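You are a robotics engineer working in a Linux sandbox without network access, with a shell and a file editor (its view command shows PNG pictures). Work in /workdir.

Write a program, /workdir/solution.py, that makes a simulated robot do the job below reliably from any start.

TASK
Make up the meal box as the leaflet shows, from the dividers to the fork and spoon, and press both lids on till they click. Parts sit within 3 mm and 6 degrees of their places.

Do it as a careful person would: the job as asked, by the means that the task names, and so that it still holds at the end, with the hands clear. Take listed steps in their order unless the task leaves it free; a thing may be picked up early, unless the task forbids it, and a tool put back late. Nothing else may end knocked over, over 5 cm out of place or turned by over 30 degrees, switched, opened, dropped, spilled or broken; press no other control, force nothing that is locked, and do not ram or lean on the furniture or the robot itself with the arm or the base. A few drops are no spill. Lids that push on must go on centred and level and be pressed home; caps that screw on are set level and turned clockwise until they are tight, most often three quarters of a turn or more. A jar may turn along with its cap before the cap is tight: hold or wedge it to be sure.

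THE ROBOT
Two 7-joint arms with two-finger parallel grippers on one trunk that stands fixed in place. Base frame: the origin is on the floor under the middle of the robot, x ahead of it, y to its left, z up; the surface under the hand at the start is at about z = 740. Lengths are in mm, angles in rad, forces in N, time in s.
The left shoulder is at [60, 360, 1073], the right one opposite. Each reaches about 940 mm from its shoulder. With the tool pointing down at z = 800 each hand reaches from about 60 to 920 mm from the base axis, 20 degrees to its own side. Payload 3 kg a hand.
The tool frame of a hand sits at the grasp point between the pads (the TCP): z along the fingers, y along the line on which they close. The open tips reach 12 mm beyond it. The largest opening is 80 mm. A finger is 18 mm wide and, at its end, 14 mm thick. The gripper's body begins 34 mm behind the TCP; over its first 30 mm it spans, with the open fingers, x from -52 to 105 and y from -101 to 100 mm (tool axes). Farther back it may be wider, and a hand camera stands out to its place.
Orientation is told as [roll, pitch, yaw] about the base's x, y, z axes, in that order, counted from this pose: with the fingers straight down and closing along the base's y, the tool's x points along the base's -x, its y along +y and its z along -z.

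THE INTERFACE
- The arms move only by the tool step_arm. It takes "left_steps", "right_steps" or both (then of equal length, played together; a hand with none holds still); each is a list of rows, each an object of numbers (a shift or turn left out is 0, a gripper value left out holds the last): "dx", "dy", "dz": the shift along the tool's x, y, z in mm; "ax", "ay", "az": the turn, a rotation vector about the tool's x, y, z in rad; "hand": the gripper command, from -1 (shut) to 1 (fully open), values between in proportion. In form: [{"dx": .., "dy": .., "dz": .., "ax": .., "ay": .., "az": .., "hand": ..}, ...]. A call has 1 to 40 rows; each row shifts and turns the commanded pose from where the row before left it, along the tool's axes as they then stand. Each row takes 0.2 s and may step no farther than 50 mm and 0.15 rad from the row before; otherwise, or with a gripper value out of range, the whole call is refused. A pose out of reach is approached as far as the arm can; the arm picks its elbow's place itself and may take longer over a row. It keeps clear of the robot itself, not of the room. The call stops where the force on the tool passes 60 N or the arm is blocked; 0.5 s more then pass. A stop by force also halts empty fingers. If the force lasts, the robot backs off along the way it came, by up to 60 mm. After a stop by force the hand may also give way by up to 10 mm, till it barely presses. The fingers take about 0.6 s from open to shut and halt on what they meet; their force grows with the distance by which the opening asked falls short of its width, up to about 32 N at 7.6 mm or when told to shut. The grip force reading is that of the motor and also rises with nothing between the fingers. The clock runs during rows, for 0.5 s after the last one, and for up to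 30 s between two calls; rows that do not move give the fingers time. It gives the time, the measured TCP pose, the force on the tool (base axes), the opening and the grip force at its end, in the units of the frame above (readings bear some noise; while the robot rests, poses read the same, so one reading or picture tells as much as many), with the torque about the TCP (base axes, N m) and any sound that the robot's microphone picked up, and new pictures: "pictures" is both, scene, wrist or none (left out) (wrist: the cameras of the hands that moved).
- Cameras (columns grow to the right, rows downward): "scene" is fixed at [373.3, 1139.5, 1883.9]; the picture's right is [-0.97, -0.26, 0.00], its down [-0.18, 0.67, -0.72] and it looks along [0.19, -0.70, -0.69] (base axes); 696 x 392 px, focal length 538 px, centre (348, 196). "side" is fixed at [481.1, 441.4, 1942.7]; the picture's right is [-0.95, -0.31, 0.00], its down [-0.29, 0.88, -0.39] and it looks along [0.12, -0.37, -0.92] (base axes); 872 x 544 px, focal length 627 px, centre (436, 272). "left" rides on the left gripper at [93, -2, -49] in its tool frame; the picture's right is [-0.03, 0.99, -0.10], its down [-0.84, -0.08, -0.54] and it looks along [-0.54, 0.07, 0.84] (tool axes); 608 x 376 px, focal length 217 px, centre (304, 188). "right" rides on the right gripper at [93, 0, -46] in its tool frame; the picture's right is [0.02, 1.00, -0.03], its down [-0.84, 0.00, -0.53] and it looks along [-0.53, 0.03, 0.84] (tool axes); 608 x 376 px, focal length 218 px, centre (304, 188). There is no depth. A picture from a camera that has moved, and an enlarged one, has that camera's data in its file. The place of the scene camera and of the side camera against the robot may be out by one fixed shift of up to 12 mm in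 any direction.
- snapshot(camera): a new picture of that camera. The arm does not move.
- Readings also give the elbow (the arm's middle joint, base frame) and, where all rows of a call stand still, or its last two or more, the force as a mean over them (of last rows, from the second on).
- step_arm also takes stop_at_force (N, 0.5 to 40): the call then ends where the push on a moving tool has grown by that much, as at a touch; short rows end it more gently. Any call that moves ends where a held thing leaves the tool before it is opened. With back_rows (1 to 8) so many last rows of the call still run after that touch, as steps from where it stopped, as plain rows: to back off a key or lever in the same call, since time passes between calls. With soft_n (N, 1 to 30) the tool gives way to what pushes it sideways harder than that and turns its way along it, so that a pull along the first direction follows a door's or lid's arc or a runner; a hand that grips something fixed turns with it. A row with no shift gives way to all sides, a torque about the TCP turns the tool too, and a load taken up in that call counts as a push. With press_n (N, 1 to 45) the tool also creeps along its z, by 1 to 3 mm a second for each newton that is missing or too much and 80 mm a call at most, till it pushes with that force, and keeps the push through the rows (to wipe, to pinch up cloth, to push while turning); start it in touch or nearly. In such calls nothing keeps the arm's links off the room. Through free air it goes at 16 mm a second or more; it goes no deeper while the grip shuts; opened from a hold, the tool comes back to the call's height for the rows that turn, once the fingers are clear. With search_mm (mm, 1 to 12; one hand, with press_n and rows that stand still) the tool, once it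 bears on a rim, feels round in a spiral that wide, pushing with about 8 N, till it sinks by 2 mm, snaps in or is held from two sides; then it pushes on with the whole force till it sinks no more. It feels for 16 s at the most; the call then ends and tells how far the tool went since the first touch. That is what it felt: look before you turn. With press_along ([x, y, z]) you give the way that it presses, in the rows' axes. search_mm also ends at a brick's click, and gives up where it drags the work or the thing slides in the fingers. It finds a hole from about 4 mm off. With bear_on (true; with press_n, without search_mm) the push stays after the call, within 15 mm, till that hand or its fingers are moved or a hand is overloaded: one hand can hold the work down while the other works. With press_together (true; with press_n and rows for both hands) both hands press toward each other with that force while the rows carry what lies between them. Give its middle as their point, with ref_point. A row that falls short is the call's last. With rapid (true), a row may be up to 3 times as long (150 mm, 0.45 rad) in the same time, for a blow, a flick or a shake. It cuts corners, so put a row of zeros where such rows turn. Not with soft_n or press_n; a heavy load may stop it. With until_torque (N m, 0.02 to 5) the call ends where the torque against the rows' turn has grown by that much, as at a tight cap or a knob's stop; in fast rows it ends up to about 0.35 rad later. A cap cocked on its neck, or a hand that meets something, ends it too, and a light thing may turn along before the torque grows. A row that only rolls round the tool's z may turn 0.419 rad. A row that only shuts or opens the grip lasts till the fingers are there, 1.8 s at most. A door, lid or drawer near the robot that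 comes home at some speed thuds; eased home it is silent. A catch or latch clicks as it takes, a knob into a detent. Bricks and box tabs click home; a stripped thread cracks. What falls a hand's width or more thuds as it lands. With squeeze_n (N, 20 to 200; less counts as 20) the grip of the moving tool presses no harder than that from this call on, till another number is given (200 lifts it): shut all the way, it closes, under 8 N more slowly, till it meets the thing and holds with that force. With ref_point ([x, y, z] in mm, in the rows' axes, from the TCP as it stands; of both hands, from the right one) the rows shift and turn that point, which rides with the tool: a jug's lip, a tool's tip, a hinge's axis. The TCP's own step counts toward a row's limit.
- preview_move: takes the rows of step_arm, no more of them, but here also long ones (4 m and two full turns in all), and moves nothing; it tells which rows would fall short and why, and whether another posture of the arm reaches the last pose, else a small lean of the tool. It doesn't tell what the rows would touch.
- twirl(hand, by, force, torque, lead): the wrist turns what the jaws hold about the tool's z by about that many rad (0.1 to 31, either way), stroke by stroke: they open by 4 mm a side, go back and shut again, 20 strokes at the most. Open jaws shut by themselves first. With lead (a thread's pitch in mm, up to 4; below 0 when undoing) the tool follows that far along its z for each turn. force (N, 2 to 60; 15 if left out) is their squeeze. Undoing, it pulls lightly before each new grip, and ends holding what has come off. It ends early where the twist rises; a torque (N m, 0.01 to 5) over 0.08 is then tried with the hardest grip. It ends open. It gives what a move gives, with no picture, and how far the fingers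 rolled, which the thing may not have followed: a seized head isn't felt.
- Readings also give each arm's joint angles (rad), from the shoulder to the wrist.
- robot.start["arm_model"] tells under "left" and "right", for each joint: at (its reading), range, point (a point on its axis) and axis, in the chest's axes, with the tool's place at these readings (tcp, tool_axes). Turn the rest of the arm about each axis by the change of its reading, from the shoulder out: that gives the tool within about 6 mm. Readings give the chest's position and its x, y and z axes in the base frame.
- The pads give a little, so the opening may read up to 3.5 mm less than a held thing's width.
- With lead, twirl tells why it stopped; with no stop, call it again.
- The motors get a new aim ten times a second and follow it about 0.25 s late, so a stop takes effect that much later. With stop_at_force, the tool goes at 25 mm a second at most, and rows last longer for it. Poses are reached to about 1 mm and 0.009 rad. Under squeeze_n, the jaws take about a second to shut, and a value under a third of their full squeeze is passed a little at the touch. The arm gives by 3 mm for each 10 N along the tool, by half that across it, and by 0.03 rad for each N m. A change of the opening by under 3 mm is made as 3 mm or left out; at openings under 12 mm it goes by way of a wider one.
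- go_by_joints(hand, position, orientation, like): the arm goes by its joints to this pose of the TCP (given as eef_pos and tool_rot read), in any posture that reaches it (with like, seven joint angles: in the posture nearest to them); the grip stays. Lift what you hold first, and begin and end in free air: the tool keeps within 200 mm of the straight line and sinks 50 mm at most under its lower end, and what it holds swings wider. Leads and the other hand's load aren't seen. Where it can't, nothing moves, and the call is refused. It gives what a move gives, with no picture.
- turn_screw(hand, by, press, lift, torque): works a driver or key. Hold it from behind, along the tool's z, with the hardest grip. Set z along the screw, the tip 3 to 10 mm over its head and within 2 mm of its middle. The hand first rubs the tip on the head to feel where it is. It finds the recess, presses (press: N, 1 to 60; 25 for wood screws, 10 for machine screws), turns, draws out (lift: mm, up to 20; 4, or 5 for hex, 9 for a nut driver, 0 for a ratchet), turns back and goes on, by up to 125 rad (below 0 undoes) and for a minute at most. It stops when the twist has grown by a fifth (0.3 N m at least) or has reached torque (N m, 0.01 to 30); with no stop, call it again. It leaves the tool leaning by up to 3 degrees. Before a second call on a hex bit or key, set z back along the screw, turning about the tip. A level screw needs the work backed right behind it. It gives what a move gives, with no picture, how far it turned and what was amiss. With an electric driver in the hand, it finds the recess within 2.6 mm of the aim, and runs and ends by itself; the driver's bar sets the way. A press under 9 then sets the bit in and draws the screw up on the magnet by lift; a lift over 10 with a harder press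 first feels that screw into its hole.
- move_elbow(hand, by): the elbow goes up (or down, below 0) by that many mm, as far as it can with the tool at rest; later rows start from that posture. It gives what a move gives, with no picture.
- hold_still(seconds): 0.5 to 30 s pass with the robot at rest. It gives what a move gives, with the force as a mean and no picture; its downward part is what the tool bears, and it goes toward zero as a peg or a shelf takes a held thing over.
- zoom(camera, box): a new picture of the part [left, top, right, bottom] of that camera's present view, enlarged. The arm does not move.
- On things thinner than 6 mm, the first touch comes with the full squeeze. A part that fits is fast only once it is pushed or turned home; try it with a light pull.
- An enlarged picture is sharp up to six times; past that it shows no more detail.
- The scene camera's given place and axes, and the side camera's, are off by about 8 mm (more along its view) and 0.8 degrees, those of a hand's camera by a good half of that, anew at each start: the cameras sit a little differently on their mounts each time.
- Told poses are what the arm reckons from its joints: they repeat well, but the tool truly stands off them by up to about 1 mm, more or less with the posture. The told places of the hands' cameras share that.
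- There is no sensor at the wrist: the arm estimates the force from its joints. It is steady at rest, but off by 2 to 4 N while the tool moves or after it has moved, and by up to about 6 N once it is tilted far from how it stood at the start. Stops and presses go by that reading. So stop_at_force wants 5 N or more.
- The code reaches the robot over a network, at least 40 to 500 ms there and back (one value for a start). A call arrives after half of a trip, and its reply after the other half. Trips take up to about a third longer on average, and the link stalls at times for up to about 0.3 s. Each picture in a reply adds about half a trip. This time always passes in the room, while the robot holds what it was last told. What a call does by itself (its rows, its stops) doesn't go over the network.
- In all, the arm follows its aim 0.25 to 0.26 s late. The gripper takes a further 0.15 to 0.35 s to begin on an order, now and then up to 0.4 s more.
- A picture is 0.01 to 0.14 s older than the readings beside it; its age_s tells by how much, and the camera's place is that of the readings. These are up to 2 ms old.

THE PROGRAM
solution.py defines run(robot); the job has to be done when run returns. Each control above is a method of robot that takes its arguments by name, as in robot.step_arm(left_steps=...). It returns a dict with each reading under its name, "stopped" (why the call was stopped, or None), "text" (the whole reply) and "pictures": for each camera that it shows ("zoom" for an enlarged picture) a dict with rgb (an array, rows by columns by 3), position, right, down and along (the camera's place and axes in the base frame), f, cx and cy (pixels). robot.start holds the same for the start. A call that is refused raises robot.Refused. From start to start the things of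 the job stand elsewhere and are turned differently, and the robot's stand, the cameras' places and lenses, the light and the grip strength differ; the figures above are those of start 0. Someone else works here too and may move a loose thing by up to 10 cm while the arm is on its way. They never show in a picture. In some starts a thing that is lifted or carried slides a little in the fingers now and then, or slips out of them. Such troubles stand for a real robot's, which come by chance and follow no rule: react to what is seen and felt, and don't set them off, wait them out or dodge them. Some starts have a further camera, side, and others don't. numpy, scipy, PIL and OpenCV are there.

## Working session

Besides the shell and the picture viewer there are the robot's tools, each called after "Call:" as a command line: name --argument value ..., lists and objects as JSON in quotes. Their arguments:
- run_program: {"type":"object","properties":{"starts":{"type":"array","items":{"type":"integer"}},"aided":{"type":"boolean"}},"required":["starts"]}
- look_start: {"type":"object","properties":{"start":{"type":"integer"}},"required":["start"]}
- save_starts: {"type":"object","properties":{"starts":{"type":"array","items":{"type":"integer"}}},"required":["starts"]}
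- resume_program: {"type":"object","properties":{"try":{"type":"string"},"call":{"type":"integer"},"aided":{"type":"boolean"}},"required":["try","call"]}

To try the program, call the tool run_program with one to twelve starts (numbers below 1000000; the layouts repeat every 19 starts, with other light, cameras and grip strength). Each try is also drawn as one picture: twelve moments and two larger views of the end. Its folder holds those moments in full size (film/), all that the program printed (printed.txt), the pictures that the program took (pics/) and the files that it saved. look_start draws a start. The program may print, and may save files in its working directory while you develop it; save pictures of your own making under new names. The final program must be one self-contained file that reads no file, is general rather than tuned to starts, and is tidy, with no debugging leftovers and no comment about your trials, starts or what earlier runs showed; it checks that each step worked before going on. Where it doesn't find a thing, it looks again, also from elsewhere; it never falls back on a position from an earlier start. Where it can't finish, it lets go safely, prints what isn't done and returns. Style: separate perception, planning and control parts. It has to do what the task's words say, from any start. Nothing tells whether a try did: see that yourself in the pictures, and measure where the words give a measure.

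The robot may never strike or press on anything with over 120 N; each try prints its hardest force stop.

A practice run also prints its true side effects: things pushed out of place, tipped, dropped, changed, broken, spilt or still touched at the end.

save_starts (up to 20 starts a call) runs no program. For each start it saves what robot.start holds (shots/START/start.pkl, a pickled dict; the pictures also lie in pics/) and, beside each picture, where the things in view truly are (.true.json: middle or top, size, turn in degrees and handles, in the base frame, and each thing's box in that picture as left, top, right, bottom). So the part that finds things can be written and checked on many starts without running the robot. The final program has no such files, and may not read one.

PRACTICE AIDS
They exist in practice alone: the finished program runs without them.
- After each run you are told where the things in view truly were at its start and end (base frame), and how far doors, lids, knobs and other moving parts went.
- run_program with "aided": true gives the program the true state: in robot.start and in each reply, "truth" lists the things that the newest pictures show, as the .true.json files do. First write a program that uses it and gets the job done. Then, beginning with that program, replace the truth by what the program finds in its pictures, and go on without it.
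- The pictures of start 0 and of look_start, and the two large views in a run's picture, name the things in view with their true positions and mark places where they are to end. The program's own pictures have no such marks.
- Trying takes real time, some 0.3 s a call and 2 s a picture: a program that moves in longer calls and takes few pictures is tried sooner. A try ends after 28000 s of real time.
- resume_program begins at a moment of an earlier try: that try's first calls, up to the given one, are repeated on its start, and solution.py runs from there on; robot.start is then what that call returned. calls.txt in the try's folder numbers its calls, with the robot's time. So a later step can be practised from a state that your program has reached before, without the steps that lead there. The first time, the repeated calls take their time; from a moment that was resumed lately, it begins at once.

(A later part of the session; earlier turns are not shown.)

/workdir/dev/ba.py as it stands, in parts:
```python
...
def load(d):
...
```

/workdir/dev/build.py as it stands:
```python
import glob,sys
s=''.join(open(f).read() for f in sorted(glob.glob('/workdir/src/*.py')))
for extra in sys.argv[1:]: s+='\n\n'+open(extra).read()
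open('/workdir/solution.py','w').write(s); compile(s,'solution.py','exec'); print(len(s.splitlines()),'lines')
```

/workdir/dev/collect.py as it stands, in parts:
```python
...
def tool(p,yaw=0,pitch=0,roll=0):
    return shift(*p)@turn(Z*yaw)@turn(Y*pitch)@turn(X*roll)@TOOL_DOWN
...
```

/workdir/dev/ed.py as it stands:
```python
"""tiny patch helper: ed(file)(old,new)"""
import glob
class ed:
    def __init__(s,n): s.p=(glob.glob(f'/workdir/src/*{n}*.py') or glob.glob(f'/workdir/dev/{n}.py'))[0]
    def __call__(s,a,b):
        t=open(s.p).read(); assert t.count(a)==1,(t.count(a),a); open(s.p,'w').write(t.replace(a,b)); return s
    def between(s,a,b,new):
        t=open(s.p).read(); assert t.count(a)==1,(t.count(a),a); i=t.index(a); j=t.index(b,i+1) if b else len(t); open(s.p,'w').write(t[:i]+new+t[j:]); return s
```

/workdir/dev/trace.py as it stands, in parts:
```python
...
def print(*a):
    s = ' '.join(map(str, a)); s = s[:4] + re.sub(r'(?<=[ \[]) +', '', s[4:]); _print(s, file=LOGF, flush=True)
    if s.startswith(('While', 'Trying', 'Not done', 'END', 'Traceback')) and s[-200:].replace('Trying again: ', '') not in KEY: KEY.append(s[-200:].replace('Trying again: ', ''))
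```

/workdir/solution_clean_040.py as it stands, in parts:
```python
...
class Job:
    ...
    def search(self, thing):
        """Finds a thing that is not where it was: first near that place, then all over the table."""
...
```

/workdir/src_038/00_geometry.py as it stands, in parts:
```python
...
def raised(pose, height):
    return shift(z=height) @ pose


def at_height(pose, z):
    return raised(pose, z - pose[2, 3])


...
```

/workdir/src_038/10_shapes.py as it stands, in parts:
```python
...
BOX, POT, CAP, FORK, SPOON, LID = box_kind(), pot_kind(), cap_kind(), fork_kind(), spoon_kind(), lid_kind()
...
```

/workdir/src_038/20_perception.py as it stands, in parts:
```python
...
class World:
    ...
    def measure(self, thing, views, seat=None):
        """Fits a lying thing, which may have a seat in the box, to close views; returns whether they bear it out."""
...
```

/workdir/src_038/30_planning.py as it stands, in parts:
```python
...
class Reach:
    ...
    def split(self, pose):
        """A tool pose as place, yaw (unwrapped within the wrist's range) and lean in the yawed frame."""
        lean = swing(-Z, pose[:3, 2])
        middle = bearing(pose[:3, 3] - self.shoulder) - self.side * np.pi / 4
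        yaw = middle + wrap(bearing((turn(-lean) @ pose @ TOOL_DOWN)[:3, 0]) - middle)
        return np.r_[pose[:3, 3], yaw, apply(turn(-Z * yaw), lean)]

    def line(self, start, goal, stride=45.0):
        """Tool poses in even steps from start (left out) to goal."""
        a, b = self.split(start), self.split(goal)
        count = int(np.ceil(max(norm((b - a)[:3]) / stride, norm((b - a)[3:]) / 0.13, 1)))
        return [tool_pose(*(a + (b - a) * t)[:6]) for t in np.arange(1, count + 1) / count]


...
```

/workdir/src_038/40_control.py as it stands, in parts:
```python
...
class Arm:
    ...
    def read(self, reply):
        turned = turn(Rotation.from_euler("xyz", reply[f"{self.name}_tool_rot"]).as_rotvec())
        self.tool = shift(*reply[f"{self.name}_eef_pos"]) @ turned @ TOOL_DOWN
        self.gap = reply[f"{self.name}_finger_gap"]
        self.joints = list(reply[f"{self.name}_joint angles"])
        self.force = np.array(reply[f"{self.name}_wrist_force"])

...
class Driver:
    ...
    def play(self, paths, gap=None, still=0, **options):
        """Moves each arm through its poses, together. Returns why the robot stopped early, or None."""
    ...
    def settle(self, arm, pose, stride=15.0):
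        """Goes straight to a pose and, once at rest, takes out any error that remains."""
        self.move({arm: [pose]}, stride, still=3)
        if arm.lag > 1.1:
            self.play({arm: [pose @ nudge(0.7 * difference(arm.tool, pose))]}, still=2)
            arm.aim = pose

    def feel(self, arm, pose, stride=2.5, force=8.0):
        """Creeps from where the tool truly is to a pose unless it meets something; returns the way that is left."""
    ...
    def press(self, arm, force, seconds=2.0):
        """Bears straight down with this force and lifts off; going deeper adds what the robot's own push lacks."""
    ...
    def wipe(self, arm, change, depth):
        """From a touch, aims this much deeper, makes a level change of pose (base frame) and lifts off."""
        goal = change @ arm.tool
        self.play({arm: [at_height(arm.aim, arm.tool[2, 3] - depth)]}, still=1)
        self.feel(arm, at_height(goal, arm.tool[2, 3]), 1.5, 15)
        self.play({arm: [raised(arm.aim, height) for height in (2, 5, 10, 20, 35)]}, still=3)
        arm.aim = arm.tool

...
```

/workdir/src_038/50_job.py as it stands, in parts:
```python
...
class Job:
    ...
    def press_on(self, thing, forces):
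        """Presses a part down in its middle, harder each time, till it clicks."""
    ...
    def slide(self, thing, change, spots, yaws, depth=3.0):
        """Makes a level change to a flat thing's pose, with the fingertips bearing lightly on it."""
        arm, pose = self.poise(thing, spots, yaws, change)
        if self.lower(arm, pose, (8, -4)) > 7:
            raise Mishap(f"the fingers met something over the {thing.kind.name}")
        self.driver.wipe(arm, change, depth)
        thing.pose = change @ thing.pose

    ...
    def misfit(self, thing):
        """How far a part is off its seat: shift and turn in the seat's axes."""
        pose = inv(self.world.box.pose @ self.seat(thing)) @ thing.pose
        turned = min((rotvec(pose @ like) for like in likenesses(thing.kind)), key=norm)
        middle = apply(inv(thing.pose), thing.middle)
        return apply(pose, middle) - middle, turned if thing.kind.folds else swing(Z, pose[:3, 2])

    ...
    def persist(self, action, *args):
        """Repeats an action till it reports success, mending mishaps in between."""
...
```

View /workdir/view/a.png

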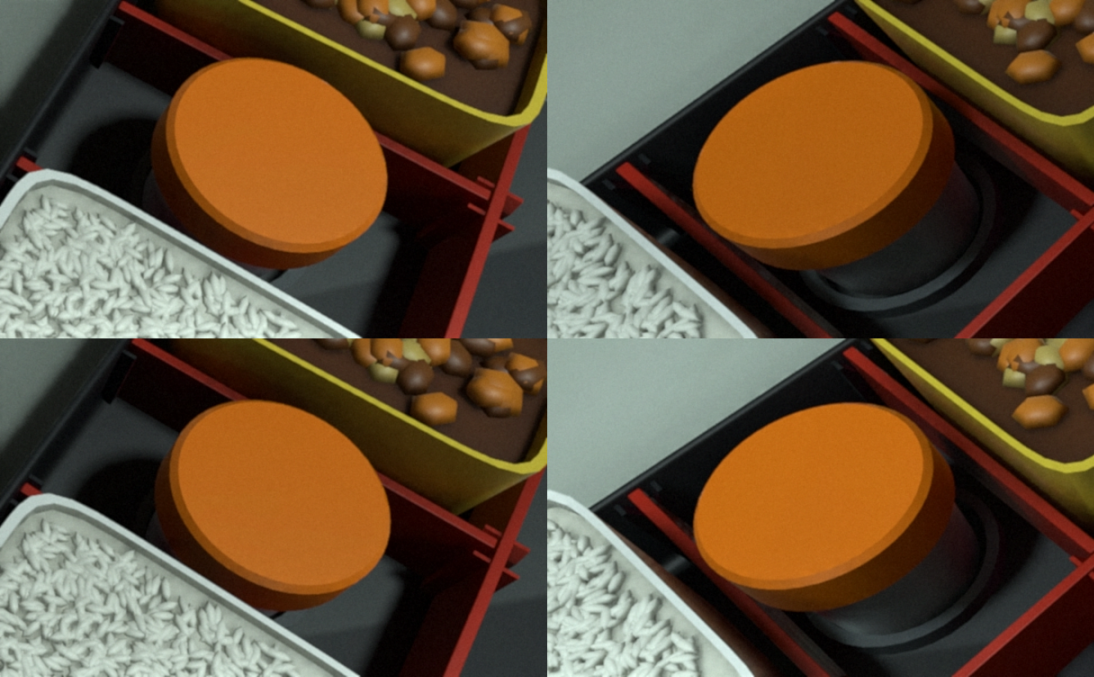

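```bash
cd /workdir/dev && cat > capz.py <<'E'
import glob,pickle,re,os,sys
for d in sorted(glob.glob('/workdir/runs/'+sys.argv[1])):
    if not os.path.exists(d+'/trace.pkl'): continue
    T=pickle.load(open(d+'/trace.pkl','rb')); txt=open(d+'/trace.txt').read()
    sn=[int(x) for x in re.findall(r'#(\d+) .*heard\': \'snap',txt)]
    if not sn: continue
    s=T['final'][0][2]; out=[]; out2=[]
    for n,v in sorted(T['views'].items()):
        t={x['name']:x for x in v[5] or []}
        if n>sn[0]-15 and 'sauce pot lid' in t and 'meal box' in t:
            b=t['meal box']; s=b['size'][0]/196; z=round((t['sauce pot lid']['centre'][2]-b['centre'][2])/s,1)
            if z<30 and (not out or abs(out[-1][1]-z)>.25): out.append((n,z))
            if 'meal box lid' in t and n>sn[-1]-15:
                z=round((t['meal box lid']['centre'][2]-b['centre'][2])/s,1)
                if z<45 and (not out2 or abs(out2[-1][1]-z)>.25): out2.append((n,z))
    if out: print(d.split('/')[-1],sn,*[f'{n}:{z}' for n,z in out],'|',*[f'{n}:{z}' for n,z in out2])
E
python3 capz.py '03[0-3]*'; for r in 038_start139 038_start142; do grep "MISFIT pot lid\|heard" ../runs/$r/trace.txt; done
cat > /workdir/solution.py <<'E'
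def run(robot):
    s = robot.start
    print({k: s[k] for k in s if k in ('heard', 'left_eef_pos', 'left_wrist_force', 'left_finger_gap')})
    for cam in ('left', 'scene'):
        print([(t['name'][-7:], t['centre'], t['size']) for t in robot.snapshot(camera=cam)['truth'] if 'sauce' in t['name']])
E
```

```text
030_start40 [273, 476] 264:24.1 276:23.2 | 467:38.6 479:36.7
030_start43 [274, 426] 266:24.6 | 418:37.4 429:36.4
030_start46 [278, 414] 265:24.2 281:23.2 | 402:38.1 417:37.2
030_start52 [280] 271:25.0 283:24.0 | 271:22.9
030_start53 [283, 445] 269:24.6 286:23.6 | 433:38.4 448:37.4
030_start56 [279, 409] 271:24.6 282:23.6 | 401:38.6 412:37.5
030_start57 [275, 451] 262:24.0 278:23.0 | 438:38.0 454:37.0
030_start58 [290, 430] 281:24.4 293:23.4 | 420:38.6 433:37.6
030_start59 [281] 273:24.1 | 273:23.2
030_start60 [273, 439] 264:25.0 276:24.0 | 431:39.0 442:37.0
031_start19 [282, 436] 273:24.0 285:23.0 | 424:38.0 439:37.0
031_start51 [379, 516] 366:24.3 382:23.3 | 502:38.3 519:36.4
031_start52 [265, 438] 256:25.0 268:24.0 | 428:38.6
031_start54 [273, 409] 263:24.4 276:23.4 | 400:38.4 412:37.5
031_start59 [263, 416] 254:24.1 266:23.2 | 408:38.6 419:36.7
031_start61 [267, 410] 257:23.8 270:22.7 | 397:37.9 413:36.8
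031_start62 [270, 401] 260:24.6 273:22.7 | 392:37.4 404:36.4
031_start64 [277, 415] 264:24.5 280:23.4 | 403:38.3 418:37.3
031_start65 [291, 427] 282:24.2 294:23.2 | 414:38.1 430:37.2
031_start66 [267, 400] 258:24.6 270:23.6 | 392:38.4 403:37.4
031_start71 [287, 430] 279:25.0 290:24.0 | 421:38.6 433:37.5
032_start67 [264, 413] 256:24.9 267:23.9 | 400:38.2 416:37.3
032_start69 [297, 466] 284:24.5 300:22.5 | 453:37.8 469:36.8
032_start70 [275, 428] 265:24.3 278:23.3 | 420:37.3 431:36.4
032_start72 [279, 435] 271:24.6 282:23.6 | 422:38.4 438:37.4
032_start73 [267, 399] 259:24.4 271:23.4 | 390:38.4 402:37.5
032_start75 [288, 423] 275:24.6 291:23.6 | 410:38.6 426:37.5
032_start76 [264, 421] 255:24.0 267:23.0 | 409:38.0 424:37.0
032_start77 [287, 432] 274:24.4 290:23.4 | 421:38.6 435:37.6
032_start79 [278, 422] 269:25.0 281:24.0 | 410:39.0 425:37.0
032_start80 [269, 411] 256:23.8 272:22.7 | 398:37.9 414:36.8
032_start81 [279, 452] 270:24.6 282:22.7 | 440:37.4 455:36.4
032_start97 [267, 430] 255:24.1 270:23.2 | 417:38.6 433:36.7
033_start116 [296, 496] 285:24.1 299:23.2 | 485:38.6 499:36.7
033_start82 [295, 461] 284:24.7 298:23.8 | 447:38.1 464:37.1
033_start83 [305, 458] 291:24.5 308:23.4 | 445:38.3 461:37.3
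033_start84 [279, 432] 268:24.2 282:23.2 | 418:38.1 435:37.2
033_start85 [298, 454] 287:24.6 301:23.6 | 441:38.4 457:37.4
033_start86 [278, 426] 268:24.9 | 415:38.2 429:37.3
033_start88 [335, 490] 324:24.5 338:22.5 | 478:37.8 493:36.8
033_start89 [297, 467] 287:24.3 300:23.3 | 454:38.3 470:36.4
033_start90 [290, 444] 279:25.0 293:24.0 | 430:38.6 447:37.5
033_start91 [314, 475] 300:24.6 317:23.6 | 461:38.4 478:37.4
033_start92 [299, 451] 285:24.4 302:23.4 | 437:38.4 454:37.5
MISFIT pot lid [0.5 0.4 1.3] [0.1 0.1 -0. ]
   #296 l stop_8 z796.8 F[1 2 1] g0.0 touch {'heard': 'snap'}
MISFIT pot lid [0. 0.8 1.3] [0.2 0. -0. ]
   #446 r press25 z833.5 F[-2 -1 25] g0.0 {'heard': 'snap'}
MISFIT pot lid [-0.5 -0.5 0.5] [-0.5 0.4 0. ]
   #312 l stop_8 z805.8 F[-1 0 0] g0.0 touch {'heard': 'snap'}
MISFIT pot lid [-0.5 -0.8 0.8] [-0.3 0.2 0. ]
   #466 r press25 z842.4 F[-10 -6 26] g0.0 {'heard': 'snap'}
```

Call:
resume_program --try "040_start47512" --call 279 --aided true

```text
start 47512: the program ran to its end; ended at 511 s after 2 calls; force stops 0; side effects: the hand isn't clear of meal pot; picture: runs/041_start47512/film.png
truly, at the start (base frame, mm): meal box middle [820.0, 125.0, 760.0], turned -33.0 degrees; long divider middle [800.0, 425.0, 766.0], turned 108.0 degrees; short divider middle [767.0, 368.0, 766.0], turned 108.0 degrees; short divider middle [697.0, 339.0, 766.0], turned 109.0 degrees; rice tub middle [585.0, 338.0, 775.0], turned -114.0 degrees; stew tub middle [569.0, 237.0, 775.0], turned -129.0 degrees; sauce pot middle [698.0, 492.0, 770.0], turned -91.0 degrees; takeaway fork middle [771.0, -264.0, 766.0], turned -97.0 degrees; takeaway spoon middle [718.0, -232.0, 765.0], turned 103.0 degrees; sauce pot lid middle [612.0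, 499.0, 757.0], turned -75.0 degrees; meal box lid middle [929.0, -329.0, 781.0], turned 156.0 degrees; divider board middle [674.0, 383.0, 753.0], turned -72.0 degrees; meal lid board middle [830.0, -240.0, 754.0], turned -89.0 degrees
truly, at the end (base frame, mm): meal box middle [712.0, 104.0, 760.0], turned -33.0 degrees; long divider middle [704.0, 90.0, 761.0], turned 147.0 degrees; short divider middle [756.0, 118.0, 761.0], turned -123.0 degrees; short divider middle [708.0, 149.0, 761.0], turned -123.0 degrees; rice tub middle [680.0, 168.0, 770.0], turned -32.0 degrees; stew tub middle [782.0, 101.0, 770.0], turned -32.0 degrees; sauce pot middle [730.0, 135.0, 765.0], turned -110.0 degrees; takeaway fork middle [771.0, -264.0, 766.0], turned -97.0 degrees; takeaway spoon middle [718.0, -232.0, 765.0], turned 103.0 degrees; sauce pot lid middle [731.0, 135.0, 784.0], turned -35.0 degrees; meal box lid middle [929.0, -329.0, 781.0], turned 156.0 degrees; divider board middle [674.0, 383.0, 753.0], turned -72.0 degrees; meal lid board middle [830.0, -240.0, 754.0], turned -89.0 degrees; meal box leaflet middle [1118.0, 245.0, 878.0], turned -94.0 degrees
{'left_eef_pos': [730.7, 134.6, 809.3], 'left_wrist_force': [-1.7, -0.3, -0.7], 'left_finger_gap': 0.0}
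[('uce pot', [730.0, 135.0, 765.0], [43.0, 43.0, 33.0]), ('pot lid', [731.0, 135.0, 784.0], [50.0, 50.0, 12.0])]
[('uce pot', [730.0, 135.0, 765.0], [43.0, 43.0, 33.0]), ('pot lid', [731.0, 135.0, 784.0], [50.0, 50.0, 12.0])]
```

```bash
cd /workdir && cp solution_clean_040.py solution.py && cd dev && cat > cappress.py <<'E'
import glob,re,os,sys
rows=[]
for d in sorted(glob.glob('/workdir/runs/'+sys.argv[1])):
    if not os.path.exists(d+'/trace.txt'): continue
    txt=open(d+'/trace.txt').read(); K=sys.argv[2]
    m=re.search(rf'MISFIT {K} \[\S+ \S+ (\S+?)\s*\].*\n#\d+ press_on {K}((?:.*\n)*?)MISFIT {K} \[\S+ \S+ (\S+?)\s*\]',txt)
    if not m: continue
    c=re.findall(r'#\d+ [lr] (\S*) ?z(\S+) F\[\S+ \S+ (\S+)\] g\S+(.*)',m[2]); z0=float(c[0][1])
    rows.append((float(m[3])-float(m[1]),d.split('/')[-1].replace('start',''),m[1],m[3],' '.join(f"{a}:{float(z)-z0:.1f}/{f}{'*'*('snap' in x)}" for a,z,f,x in c)))
rows.sort(reverse=True); print(len(rows), 'snap at touch', sum('*' in r[4].split()[0] for r in rows))
for r in rows[:int(sys.argv[3])]: print('%.1f'%r[0],*r[1:])
print('...')
for r in rows[int(sys.argv[3])::6]: print('%.1f'%r[0],*r[1:])
E
python3 cappress.py '0[23]*' 'pot lid' 22
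```

```text
137 snap at touch 16
4.4 036_109 0.9 5.3 stop_8:0.0/0 press25:-0.5/26 stop_8:0.2/1 press45:-1.9/45*
2.8 036_113 3.1 5.9 stop_8:0.0/5 press25:-1.3/26*
2.7 028_48 1.4 4.1 stop_8:0.0/2* press25:-0.3/24
0.3 038_142 0.5 0.8 stop_8:0.0/0* press25:-0.3/24
0.3 030_43 0.8 1.1 stop_8:0.0/3* press25:-0.2/25
0.2 027_30 1.7 1.9 stop_8:0.0/2 press25:-0.3/24 :8.1/2*
0.0 038_139 1.3 1.3 stop_8:0.0/1* press25:-0.3/26
0.0 030_59 1.2 1.2 stop_8:0.0/0* press25:-0.1/25
0.0 026_22 1.1 1.1 stop_8:0.0/2 press25:-0.4/25 :9.8/0*
-0.1 028_38 1.2 1.1 stop_8:0.0/-2* press25:-0.2/26
-0.1 037_127 2. 1.9 stop_8:0.0/0* press25:-0.1/25
-0.3 026_28 0.6 0.3 stop_8:0.0/3 press25:-1.4/24*
-0.3 033_86 0.4 0.1 stop_8:0.0/1* press25:-0.3/25
-0.5 027_26 1.2 0.7 stop_8:0.0/1 press25:-0.2/25 stop_8:0.1/1 press45:-2.0/46*
-0.6 026_11 0.6 0. stop_8:0.0/2 press25:-1.6/24*
-0.7 031_66 0.3 -0.4 stop_8:0.0/-1 press25:-1.4/24*
-0.7 027_29 1.5 0.8 stop_8:0.0/0 press25:-0.4/25 stop_8:0.0/1 press45:-2.2/44*
-0.7 032_97 1.1 0.4 stop_8:0.0/2 press25:-0.4/25 stop_8:0.2/1 press45:-1.7/45*
-0.8 032_81 1. 0.2 stop_8:0.0/-1 press25:-1.9/25*
-0.8 030_60 1.1 0.3 stop_8:0.0/0 press25:-1.3/25*
-0.9 039_264 0.6 -0.3 stop_8:0.0/1 press25:-1.4/24*
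-0.9 027_19 1.4 0.5 stop_8:0.0/1 press25:-1.6/24*
...
-0.9 035_94 1. 0.1 stop_8:0.0/1 press25:-0.7/25 stop_8:-0.2/2 press45:-2.1/46*
-1.0 039_153 1.3 0.3 stop_8:0.0/0 press25:-1.4/25*
-1.0 035_99 1.2 0.2 stop_8:0.0/1 press25:-0.7/25 stop_8:0.1/1 press45:-1.8/45*
-1.0 027_33 0.9 -0.1 stop_8:0.0/0 press25:-0.9/25 stop_8:-0.3/1 press45:-2.0/44*
-1.1 037_126 1.9 0.8 stop_8:0.0/5 press25:-1.4/26*
-1.1 036_117 1.1 0. stop_8:0.0/-2 press25:-1.7/25*
-1.1 032_67 0.3 -0.8 stop_8:0.0/1 press25:-1.5/24*
-1.1 027_55 1.1 0. stop_8:0.0/1 press25:-1.7/24*
-1.2 038_133 1.3 0.1 stop_8:0.0/0 press25:-1.5/25*
-1.2 036_103 1.1 -0.1 stop_8:0.0/1 press25:-0.4/24 stop_8:0.0/2 press45:-1.8/45*
-1.3 038_126 1.7 0.4 stop_8:0.0/-1 press25:-1.3/25*
-1.3 030_57 1.4 0.1 stop_8:0.0/0 press25:-1.1/25 stop_8:-0.3/-1 press45:-1.9/44*
-1.3 037_128 1. -0.3 stop_8:0.0/1 press25:-2.0/26*
-1.3 031_19 1.2 -0.1 stop_8:0.0/0 press25:-1.5/24*
-1.4 039_145 0.9 -0.5 stop_8:0.0/-1* press25:-0.8/26
-1.4 031_71 1.4 -0. stop_8:0.0/1 press25:-1.7/25*
-1.4 026_55 1.3 -0.1 stop_8:0.0/1 press25:-2.1/26*
-1.6 038_137 1.2 -0.4 stop_8:0.0/0 press25:-1.7/24*
-1.7 033_88 1.2 -0.5 stop_8:0.0/1 press25:-1.5/25*
-3.6 028_41 3. -0.6 stop_8:0.0/5 press25:-0.5/24 stop_8:0.0/0 press45:-2.0/44*
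```

```bash
cd /workdir; cat > solution.py <<'E'
import numpy as np
def run(robot):
    def show(tag, r): print(tag, r['left_eef_pos'], r['left_wrist_force'], r['left_finger_gap'], r.get('heard'))
    def truth(): print('   ', [(t['name'][-7:], t['centre'], t['yaw']) for t in robot.snapshot(camera='left')['truth'] if 'sauce' in t['name']])
    print(robot.start['left_tool_rot'], robot.start['text'][:300])
    for n in (25, 35, 45):
        show('touch', robot.step_arm(left_steps=[dict(dz=1.5)] * 12, stop_at_force=8))
        show(n, robot.step_arm(left_steps=[{}] * 15, press_n=n))
        if n == 45: show('deeper', robot.step_arm(left_steps=[dict(dz=0.75)] * 4 + [{}] * 3))
        show('off', robot.step_arm(left_steps=[dict(dz=-4)] * 5 + [{}] * 2))
        truth()
E
```

```text
(no output)
```

Call:
resume_program --try "040_start47512" --call 279 --aided true

```text
start 47512: the program ran to its end; ended at 536 s after 13 calls; force stops 0; side effects: meal pot lid is still touched; picture: runs/042_start47512/film.png
truly, at the start (base frame, mm): meal box middle [820.0, 125.0, 760.0], turned -33.0 degrees; long divider middle [800.0, 425.0, 766.0], turned 108.0 degrees; short divider middle [767.0, 368.0, 766.0], turned 108.0 degrees; short divider middle [697.0, 339.0, 766.0], turned 109.0 degrees; rice tub middle [585.0, 338.0, 775.0], turned -114.0 degrees; stew tub middle [569.0, 237.0, 775.0], turned -129.0 degrees; sauce pot middle [698.0, 492.0, 770.0], turned -91.0 degrees; takeaway fork middle [771.0, -264.0, 766.0], turned -97.0 degrees; takeaway spoon middle [718.0, -232.0, 765.0], turned 103.0 degrees; sauce pot lid middle [612.0, 499.0, 757.0], turned -75.0 degrees; meal box lid middle [929.0, -329.0, 781.0], turned 156.0 degrees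; divider board middle [674.0, 383.0, 753.0], turned -72.0 degrees; meal lid board middle [830.0, -240.0, 754.0], turned -89.0 degrees
truly, at the end (base frame, mm): meal box middle [717.0, 104.0, 760.0], turned -33.0 degrees; long divider middle [708.0, 90.0, 761.0], turned 147.0 degrees; short divider middle [761.0, 117.0, 761.0], turned -123.0 degrees; short divider middle [712.0, 149.0, 761.0], turned -123.0 degrees; rice tub middle [684.0, 167.0, 770.0], turned -32.0 degrees; stew tub middle [787.0, 100.0, 770.0], turned -32.0 degrees; sauce pot middle [736.0, 134.0, 765.0], turned -111.0 degrees; takeaway fork middle [771.0, -264.0, 766.0], turned -97.0 degrees; takeaway spoon middle [718.0, -232.0, 765.0], turned 103.0 degrees; sauce pot lid middle [736.0, 134.0, 784.0], turned -35.0 degrees; meal box lid middle [929.0, -329.0, 781.0], turned 156.0 degrees; divider board middle [674.0, 383.0, 753.0], turned -72.0 degrees; meal lid board middle [830.0, -240.0, 754.0], turned -89.0 degrees; meal box leaflet middle [1118.0, 245.0, 878.0], turned -94.0 degrees
[0.0, -0.003, 0.005] t: 510.5
left_eef_pos: [730.7, 134.6, 809.3]
left_tool_rot: [0.0, -0.003, 0.005]
left_wrist_force: [-1.7, -0.3, -0.7]
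left_mean force: [-1.78, -0.11, -1.03]
left_ft_torque: [0.18, -0.19, 0.03]
left_finger_gap: 0.0
left_grip_force: 18.9
left_joint angles: [0.614, 0.864, -0.356, 1.517, 0.368, 0.824, 0
touch [730.8, 134.2, 802.3] [-2.1, -0.5, 2.1] 0.0 None
25 [733.8, 133.1, 801.9] [-5.5, 1.2, 25.0] 0.0 None
off [730.9, 134.3, 808.4] [-1.2, -0.2, -1.1] 0.0 None
    [('uce pot', [731.0, 135.0, 765.0], -110.0), ('pot lid', [731.0, 135.0, 784.0], -35.0)]
touch [730.9, 134.2, 802.2] [-2.8, -0.5, 1.0] 0.0 None
35 [734.9, 133.1, 801.7] [-7.5, 0.7, 34.3] 0.0 None
off [731.2, 134.4, 802.3] [0.6, -1.2, 2.0] 0.0 None
    [('uce pot', [732.0, 135.0, 765.0], -111.0), ('pot lid', [732.0, 135.0, 784.0], -35.0)]
touch [731.1, 134.5, 802.3] [-1.5, -0.8, 0.1] 0.0 None
45 [736.5, 132.8, 801.6] [-7.1, 2.4, 44.6] 0.0 None
deeper [737.1, 132.4, 801.6] [-7.4, 2.0, 48.9] 0.0 None
off [734.6, 133.4, 802.0] [2.4, -1.4, 17.9] 0.0 None
    [('uce pot', [736.0, 134.0, 765.0], -111.0), ('pot lid', [736.0, 134.0, 784.0], -35.0)]
```

```bash
cd /workdir && cat > solution.py <<'E'
import numpy as np
def run(robot):
    def show(tag, r): print(tag, r['left_eef_pos'], r['left_tool_rot'], r['left_wrist_force'], r['left_finger_gap'], r.get('heard'))
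    def truth(): print('   ', [(t['name'][-7:], t['centre'], t['yaw']) for t in robot.snapshot(camera='left')['truth'] if 'sauce' in t['name']])
    show('turn', robot.step_arm(left_steps=[dict(dz=-20)] + [dict(az=0.116, hand=0.55)] * 5 + [{}] * 3))
    show('down', robot.step_arm(left_steps=[dict(dz=2.5)] * 15 + [{}], stop_at_force=8))
    show('grip', robot.step_arm(left_steps=[dict(hand=-1)] * 5, squeeze_n=20))
    show('up', robot.step_arm(left_steps=[dict(dz=-2)] * 6 + [{}] * 2))
    truth()
    show('twist', robot.step_arm(left_steps=[dict(az=0.05)] * 4 + [{}] * 2))
    truth()
E
```

```text
(no output)
```

Call:
resume_program --try "040_start47512" --call 279 --aided true

```text
start 47512: the program ran to its end; ended at 524 s after 7 calls; force stops 0; side effects: meal pot lid is still touched; picture: runs/043_start47512/film.png
truly, at the start (base frame, mm): meal box middle [820.0, 125.0, 760.0], turned -33.0 degrees; long divider middle [800.0, 425.0, 766.0], turned 108.0 degrees; short divider middle [767.0, 368.0, 766.0], turned 108.0 degrees; short divider middle [697.0, 339.0, 766.0], turned 109.0 degrees; rice tub middle [585.0, 338.0, 775.0], turned -114.0 degrees; stew tub middle [569.0, 237.0, 775.0], turned -129.0 degrees; sauce pot middle [698.0, 492.0, 770.0], turned -91.0 degrees; takeaway fork middle [771.0, -264.0, 766.0], turned -97.0 degrees; takeaway spoon middle [718.0, -232.0, 765.0], turned 103.0 degrees; sauce pot lid middle [612.0, 499.0, 757.0], turned -75.0 degrees; meal box lid middle [929.0, -329.0, 781.0], turned 156.0 degrees; divider board middle [674.0, 383.0, 753.0], turned -72.0 degrees; meal lid board middle [830.0, -240.0, 754.0], turned -89.0 degrees
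truly, at the end (base frame, mm): meal box middle [712.0, 104.0, 760.0], turned -33.0 degrees; long divider middle [704.0, 90.0, 761.0], turned 147.0 degrees; short divider middle [756.0, 118.0, 761.0], turned -123.0 degrees; rice tub middle [680.0, 168.0, 770.0], turned -32.0 degrees; stew tub middle [782.0, 101.0, 770.0], turned -32.0 degrees; sauce pot middle [730.0, 135.0, 777.0], turned -122.0 degrees; takeaway fork middle [771.0, -264.0, 766.0], turned -97.0 degrees; takeaway spoon middle [718.0, -232.0, 765.0], turned 103.0 degrees; sauce pot lid middle [730.0, 135.0, 795.0], turned -46.0 degrees; meal box lid middle [929.0, -329.0, 781.0], turned 156.0 degrees; divider board middle [674.0, 383.0, 753.0], turned -72.0 degrees; meal lid board middle [830.0, -240.0, 754.0], turned -89.0 degrees; meal box leaflet middle [1118.0, 245.0, 878.0], turned -94.0 degrees
turn [730.8, 134.6, 829.9] [0.002, 0.0, -0.578] [-1.9, 0.2, -0.7] 61.7 None
down [730.8, 134.2, 792.4] [0.004, 0.0, -0.578] [-0.2, 0.6, 1.5] 61.7 None
grip [730.8, 134.2, 792.6] [0.002, 0.0, -0.578] [-0.3, 0.4, 1.6] 49.1 None
up [730.9, 134.6, 804.0] [0.004, 0.0, -0.578] [-2.0, 1.0, -2.0] 49.1 None
    [('uce pot', [730.0, 135.0, 777.0], -110.0), ('pot lid', [730.0, 135.0, 795.0], -35.0)]
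twist [730.9, 134.9, 803.9] [0.003, 0.0, -0.777] [-2.4, -0.8, -1.7] 49.1 None
    [('uce pot', [730.0, 135.0, 777.0], -122.0), ('pot lid', [730.0, 135.0, 795.0], -46.0)]
```

```bash
cd /workdir; cd dev && cat resume.py && python3 - <<'E'
import glob,re,pickle,numpy as np
for K,h in (('pot lid',6.25),('box lid',28.9)):
    out=[]
    for d in sorted(glob.glob('/workdir/runs/03[3-9]*')):
        try: txt=open(d+'/trace.txt').read(); s=pickle.load(open(d+'/trace.pkl','rb'))['final'][0][2]
        except: continue
        m=re.search(rf'press_on {K}\[\S+ \S+ (\S+?)\s*\](?:.*\n)*?.* stop_8 z(\S+)',txt)
        if m: out.append(float(m[2])-float(m[1])-h*s-12.45)
    print(K,len(out),np.percentile(out,[0,5,25,50,75,95,100]).round(1))
E
sed -n '/^def plan_poke/,$p' ../src/30_planning.py; for r in 038_start139 038_start142 037_start127; do grep -B4 -A1 "press_on pot lid" ../runs/$r/trace.txt | cut -c1-60; done
```

```text
"""resume.py RUN EVENT: writes dev/state.py, which restores the world as it was before that event (build with trace.py state.py)"""
from lib import *
import base64,zlib
t=Trace(sys.argv[1].replace('_','_start')); e=t.ev[int(sys.argv[2])]
blob=base64.b64encode(zlib.compress(pickle.dumps(([(a,b.tolist(),float(c),d) for a,b,c,d in e['before']],e['seated'],{h:m.tolist() for h,m in e['mounts'].items()},t.top.tolist(),t.boards.tolist()))))
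open('state.py','w').write(f'''import base64, zlib
def survey(j):
    things, seated, mounts, top, boards = pickle.loads(zlib.decompress(base64.b64decode({blob})))
    K = {{k.name: k for k in globals().values() if isinstance(k, Kind)}}; w = j.world
    w.things = [Thing(K[a], np.array(b), c, d) for a, b, c, d in things]; w.box = w.things[0]; w.table = w.box.pose[2, 3]; w.scale = w.box.scale
    w.top, w.boards = np.uint8(top), np.uint8(boards); w.seated = [w.things[k] for k in seated]
    j.steps = dict(zip(w.things[-10:], STEPS))
    for h, a in j.arms.items(): a.mount.error = np.array(mounts[h])
    for t in w.things:
        if t.holder: a = j.arms[t.holder]; a.load, a.held_gap = t, a.gap
    return True
def make_up(j):
    survey(j)
    if 'experiment' in globals(): return experiment(j)
    for thing in j.steps:
        if thing not in j.world.seated:
            if thing.kind is LID: j.persist(j.check_cutlery)
            j.persist(j.work_on, thing); j.world.seated.append(thing)
Job.make_up = make_up
_run2 = run
def run(robot):
    robot.start['pictures'] = {{h: robot.snapshot(camera=h)['pictures'][h] for h in ('left', 'right')}}
    _run2(robot)
''')
pot lid 71 [-2.6 -1.2 -0.3 -0.   0.1  0.5  0.9]
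box lid 70 [-1.6 -1.  -0.5 -0.2  0.   0.3  1.7]
def plan_poke(world, reach, thing, spots, yaws, now, change=np.eye(4)):
    """Cost and tool pose, turned little from now, for setting shut fingertips on a spot and making a change there."""
    best_cost, best = np.inf, None
    for (rank, spot), pitch, yaw in itertools.product(enumerate(spots), both_ways(*np.arange(1, 7) * 0.15), yaws):
        place = apply(thing.frame(), spot)
        pose = tool_pose(*place + TIP_R * Z, yaw, pitch=pitch)
        pose = pose @ shift(x=4.5 * np.sign(pose[2, 0].round(3)), z=TIP_R - TIP)
        cost = (6 * rank + strain(work_slack(reach, pose)) + 10 * abs(pitch)
                + 0.3 * abs(reach.split(pose)[3] - reach.split(now)[3]))
        if cost < best_cost:
            skin = np.maximum(apply(pose, hand_skin(0)), (-np.inf, -np.inf, place[2])) - 3 * Z
            room = clearance(world, np.vstack(np.linspace(skin, apply(change, skin), 5)), [thing])
            cost += crowding(room) + 15 * ramp(-room, 1.5, 3.5)
            if cost < best_cost:
                best_cost, best = cost, pose
    return best_cost, best
   #283 l squee200 z787.2 F[1 0 1] g56.6 
  E65 measure box[688.6 85.1 751.9] -> True d[0. -0.3 0. 0. 
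  E66 measure pot lid[679.7 122.3 778. ] -> True d[-0.2 0.4 
MISFIT pot lid [0.5 0.4 1.3] [0.1 0.1 -0. ]
#291 press_on pot lid[679.7 122.3 778. ]
  E67 missing pot lid[679.7 122.3 778. ] -> d[0. -0. -0. -0.
   #298 l squee200 z794.0 F[0 -1 0] g55.2 
  E68 measure box[719.5 -96.6 762.5] -> True d[0.1 -0.1 -0. 
  E69 measure pot lid[687.8 -79.5 787.1] -> True d[0. -0.6 0
MISFIT pot lid [-0.5 -0.5 0.5] [-0.5 0.4 0. ]
#306 press_on pot lid[687.8 -79.5 787.1]
  E70 missing pot lid[687.8 -79.5 787.1] -> d[0. 0. 0. 0. -0
   #272 l squee200 z792.0 F[1 1 0] g58.0 
  E63 measure box[680.4 -44.1 758.3] -> True d[-0.6 0.1 0. -
  E64 measure pot lid[643.5 -55.8 785.6] -> True d[-0.4 0.1 
MISFIT pot lid [0.2 0.2 2. ] [0.2 0.1 -0. ]
#280 press_on pot lid[643.5 -55.8 785.6]
  E65 missing pot lid[643.5 -55.8 785.6] -> d[-0. 0. 0. 0. -
```

```bash
cd /workdir/dev && python3 - <<'E'
from ed import ed
e=ed('job')
e('''self.driver.feel(arm, raised(pose, -6), 1.5)''','''self.driver.feel(arm, raised(pose, 1.5), 1.5)''')
E
cat > diag.py <<'E'
def experiment(j):
    cap = [t for t in j.steps if t.kind is CAP][0]
    j.persist(j.work_on, cap)
    j.press_on(cap, [45]); j.measure(cap); j.press_on(cap, [55]); j.measure(cap); j.misfit(cap)
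E
python3 resume.py 038_139 65 && cd .. && python3 dev/build.py dev/trace.py dev/state.py dev/diag.py
```

```text
2547 lines
```

Call:
resume_program --try "038_start139" --call 284

```text
start 139: the program ran to its end; ended at 567 s after 50 calls; force stops 0; side effects: none; picture: runs/044_start139/film.png
truly, at the start (base frame, mm): meal box middle [831.0, 148.0, 752.0], turned 114.0 degrees; long divider middle [814.0, 536.0, 759.0], turned 49.0 degrees; short divider middle [771.0, 384.0, 759.0], turned 84.0 degrees; short divider middle [695.0, 391.0, 759.0], turned 88.0 degrees; rice tub middle [560.0, 340.0, 769.0], turned 12.0 degrees; stew tub middle [602.0, 443.0, 769.0], turned 98.0 degrees; sauce pot middle [621.0, 593.0, 759.0], turned -61.0 degrees; takeaway fork middle [689.0, -171.0, 760.0], turned -85.0 degrees; takeaway spoon middle [603.0, -171.0, 756.0], turned 89.0 degrees; sauce pot lid middle [579.0, 541.0, 752.0], turned 54.0 degrees; meal box lid middle [868.0, -225.0, 773.0], turned -119.0 degrees; meal lid board middle [755.0, -157.0, 745.0], turned -82.0 degrees
truly, at the end (base frame, mm): meal box middle [690.0, 85.0, 752.0], turned 14.0 degrees; long divider middle [694.0, 68.0, 754.0], turned 14.0 degrees; short divider middle [711.0, 130.0, 754.0], turned -76.0 degrees; short divider middle [650.0, 115.0, 754.0], turned -76.0 degrees; rice tub middle [616.0, 105.0, 764.0], turned 14.0 degrees; stew tub middle [744.0, 138.0, 764.0], turned 15.0 degrees; sauce pot middle [680.0, 123.0, 758.0], turned 55.0 degrees; takeaway fork middle [689.0, -171.0, 760.0], turned -85.0 degrees; takeaway spoon middle [603.0, -171.0, 756.0], turned 89.0 degrees; sauce pot lid middle [680.0, 123.0, 777.0], turned 53.0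 degrees; meal box lid middle [868.0, -225.0, 773.0], turned -119.0 degrees; divider board middle [687.0, 441.0, 745.0], turned -96.0 degrees
END  clicks 1 slides []
END t 566.8 calls 48 views 19 cpu 5
```

```bash
cd /workdir && grep "MISFIT\|^   #" $(ls -d runs/04*_start139 | tail -1)/trace.txt | cut -c1-150
```

```text
MISFIT pot lid [0.3 0.1 1.2] [0.3 -0. 0. ]
   #12 l stop_8 z798.4 F[1 1 2] g0.0 
   #13 l press25 z795.4 F[-3 1 25] g0.0 {'heard': 'snap'}
MISFIT pot lid [-0.3 0.9 -0.3] [0.3 -0. 0. ]
   #25 l stop_8 z796.6 F[-1 1 1] g0.0 
   #26 l press45 z795.3 F[-8 5 45] g0.0 
   #38 l stop_8 z797.6 F[2 1 1] g0.0 
   #39 l press45 z795.3 F[-7 4 46] g0.0 
MISFIT pot lid [-0.2 0.7 -0.1] [0.2 -0.1 0. ]
```

```bash
cd /workdir/dev && python3 - <<'E'
from ed import ed
e=ed('job')
e.between('''        for force in forces:
            self.driver.settle(arm, raised(pose, 10))''','''    def slide(self''','''        self.driver.settle(arm, raised(pose, 10))
        self.driver.feel(arm, raised(pose, 1.5), 1.5)
        self.driver.press(arm, forces)

''')
e=ed('control')
e.between('''    def press(self''','''    def wipe(''','''    def press(self, arm, forces):
        """Bears straight down, with one force after the other till there is a click, and lifts off.

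        What the robot's own hardest push lacks of a force is added by going deeper.
        """
        start = arm.aim
        for force in forces:
            if force <= self.HARDEST_PUSH:
                self.play({arm: []}, still=10, press_n=force, press_along=(-start[2, :3]).tolist())
                arm.aim = at_height(start, arm.tool[2, 3] - self.GIVE * max(arm.force[2], 0))
            else:
                deeper = raised(arm.aim, -self.GIVE * np.clip(force - arm.force[2], 0, force))
                self.play({arm: arm.reach.line(arm.aim, deeper, 0.8)}, still=3)
            if self.clicks:
                break
        self.play({arm: arm.reach.line(arm.aim, raised(start, 15), 10)}, still=3)
        arm.aim = arm.tool

''')
E
sed -n '/def press_on/,/def slide(/p' ../src/50_job.py; cat > diag.py <<'E'
def experiment(j):
    cap = [t for t in j.steps if t.kind is CAP][0]
    j.persist(j.work_on, cap)
    j.press_on(cap, (25, 45, 55)); j.measure(cap); j.misfit(cap)
E
cd .. && python3 dev/build.py dev/trace.py dev/state.py dev/diag.py; cd dev; python3 cappress.py '03*' 'box lid' 12 | cut -c1-170; grep -c "press45" ../runs/0[23]*/trace.txt | grep -v ":[012]$"
```

```text
    def press_on(self, thing, forces):
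        """Presses a part down in its middle, harder each time, till it clicks."""
        arm, pose = self.poise(thing, [Z * thing.kind.body.high[2]], ROUND_ABOUT)
        self.driver.settle(arm, raised(pose, 10))
        self.driver.feel(arm, raised(pose, 1.5), 1.5)
        self.driver.press(arm, forces)

    def slide(self, thing, change, spots, yaws, depth=3.0):
2551 lines
101 snap at touch 3
0.3 038_134 0.2 0.5 stop_8:0.0/2 press25:-1.3/25*
-0.1 031_52 2.1 2. stop_8:0.0/2 press25:-0.4/25 :5.9/-1*
-0.5 039_145 1.4 0.9 stop_8:0.0/1 press25:-1.4/25*
-0.5 032_69 1.5 1. stop_8:0.0/0 press25:-0.4/25 stop_8:-0.2/0 press45:-1.6/46*
-0.5 030_58 1.6 1.1 stop_8:0.0/3 press25:-1.2/25*
-0.7 033_82 1.1 0.4 stop_8:0.0/0 press25:-0.4/25 stop_8:-0.1/0 press45:-1.4/45*
-0.8 037_129 1.9 1.1 stop_8:0.0/3 press25:-0.3/25 stop_8:-0.1/1 press45:-1.6/44*
-0.8 031_65 1.9 1.1 stop_8:0.0/1 press25:-0.1/25 stop_8:0.2/2 press45:-1.4/44*
-0.8 035_96 1.6 0.8 stop_8:0.0/2 press25:0.0/24 stop_8:0.3/2 press45:-0.9/46*
-0.9 037_121 1.7 0.8 stop_8:0.0/1 press25:-0.5/25 stop_8:0.0/1 press45:-1.5/45*
-0.9 037_120 1.7 0.8 stop_8:0.0/2 press25:-1.4/25*
-0.9 036_111 1.7 0.8 stop_8:0.0/2 press25:-0.3/24 stop_8:0.1/2 press45:-1.5/46*
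...
-0.9 035_104 2. 1.1 stop_8:0.0/0 press25:-1.3/24*
-0.9 036_103 1.5 0.6 stop_8:0.0/2 press25:-0.3/25 stop_8:0.3/1 press45:-1.1/45*
-1.0 037_123 2.3 1.3 stop_8:0.0/-2 press25:-1.5/24*
-1.0 036_118 1.3 0.3 stop_8:0.0/0 press25:-0.4/25 stop_8:-0.2/1 press45:-1.6/46*
-1.0 032_79 2.1 1.1 stop_8:0.0/1 press25:-0.3/25 stop_8:-0.1/2 press45:-1.3/45*
-1.1 032_73 2.3 1.2 stop_8:0.0/8 press25:-0.9/24*
-1.1 036_119 1.7 0.6 stop_8:0.0/0 press25:-0.2/25 stop_8:0.1/0 press45:-1.4/45*
-1.1 032_76 1.5 0.4 stop_8:0.0/3 press25:-0.3/25 stop_8:0.0/2 press45:-1.4/44*
-1.2 036_110 1.9 0.7 stop_8:0.0/2 press25:-1.3/25*
-1.2 030_53 1.5 0.3 stop_8:0.0/-1 press25:-0.4/25 stop_8:-0.2/0 press45:-1.4/46*
-1.3 038_138 1.7 0.4 stop_8:0.0/1 press25:-1.3/24*
-1.3 033_86 1.9 0.6 stop_8:0.0/2 press25:-1.5/24*
-1.3 033_91 1.8 0.5 stop_8:0.0/1 press25:-0.3/25 stop_8:0.1/0 press45:-1.5/44*
-1.4 031_71 1.7 0.3 stop_8:0.0/1 press25:-1.2/25*
-1.6 039_143 2.3 0.7 stop_8:0.0/3 press25:-1.1/24*
```

Call:
resume_program --try "038_start139" --call 284

```text
start 139: the program ran to its end; ended at 552 s after 38 calls; force stops 0; side effects: none; picture: runs/045_start139/film.png
truly, at the start (base frame, mm): meal box middle [831.0, 148.0, 752.0], turned 114.0 degrees; long divider middle [814.0, 536.0, 759.0], turned 49.0 degrees; short divider middle [771.0, 384.0, 759.0], turned 84.0 degrees; short divider middle [695.0, 391.0, 759.0], turned 88.0 degrees; rice tub middle [560.0, 340.0, 769.0], turned 12.0 degrees; stew tub middle [602.0, 443.0, 769.0], turned 98.0 degrees; sauce pot middle [621.0, 593.0, 759.0], turned -61.0 degrees; takeaway fork middle [689.0, -171.0, 760.0], turned -85.0 degrees; takeaway spoon middle [603.0, -171.0, 756.0], turned 89.0 degrees; sauce pot lid middle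 [579.0, 541.0, 752.0], turned 54.0 degrees; meal box lid middle [868.0, -225.0, 773.0], turned -119.0 degrees; meal lid board middle [755.0, -157.0, 745.0], turned -82.0 degrees
truly, at the end (base frame, mm): meal box middle [691.0, 85.0, 752.0], turned 14.0 degrees; long divider middle [695.0, 68.0, 754.0], turned 14.0 degrees; short divider middle [712.0, 129.0, 754.0], turned -76.0 degrees; short divider middle [651.0, 114.0, 754.0], turned -76.0 degrees; rice tub middle [617.0, 104.0, 764.0], turned 14.0 degrees; stew tub middle [745.0, 138.0, 764.0], turned 14.0 degrees; sauce pot middle [681.0, 122.0, 758.0], turned 55.0 degrees; takeaway fork middle [689.0, -171.0, 760.0], turned -85.0 degrees; takeaway spoon middle [603.0, -171.0, 756.0], turned 89.0 degrees; sauce pot lid middle [681.0, 122.0, 777.0], turned 53.0 degrees; meal box lid middle [868.0, -225.0, 773.0], turned -119.0 degrees; divider board middle [687.0, 441.0, 745.0], turned -96.0 degrees
END  clicks 1 slides []
END t 551.7 calls 36 views 14 cpu 4
```

```bash
cd /workdir && grep "MISFIT\|^   #" $(ls -d runs/04*_start139 | tail -1)/trace.txt | cut -c1-150
```

```text
MISFIT pot lid [0.4 0.1 1.2] [0.3 -0. 0. ]
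   #12 l stop_8 z799.0 F[1 3 0] g0.0 
   #13 l press25 z795.1 F[-4 3 25] g0.0 {'heard': 'snap'}
MISFIT pot lid [0.1 0.2 -0.2] [0.3 -0. 0. ]
   #25 l stop_8 z796.6 F[0 0 1] g0.0 
   #26 l press25 z795.4 F[-4 4 24] g0.0 
   #27 l press45 z795.2 F[-8 6 45] g0.0 
MISFIT pot lid [0. 0.2 -0.3] [0.3 -0. 0. ]
```

```bash
cd /workdir/dev && python3 - <<'E'
from ed import ed
e=ed('job')
e('''self.press_on(thing, (25, 45, 55))''','''self.press_on(thing, [25] if clicked else [25, 45, 55])''')
E
cd .. && awk 'length>120' src/*.py; python3 dev/build.py dev/trace.py; rm -rf src_046; cp -r src src_046
```

```text
2520 lines
```

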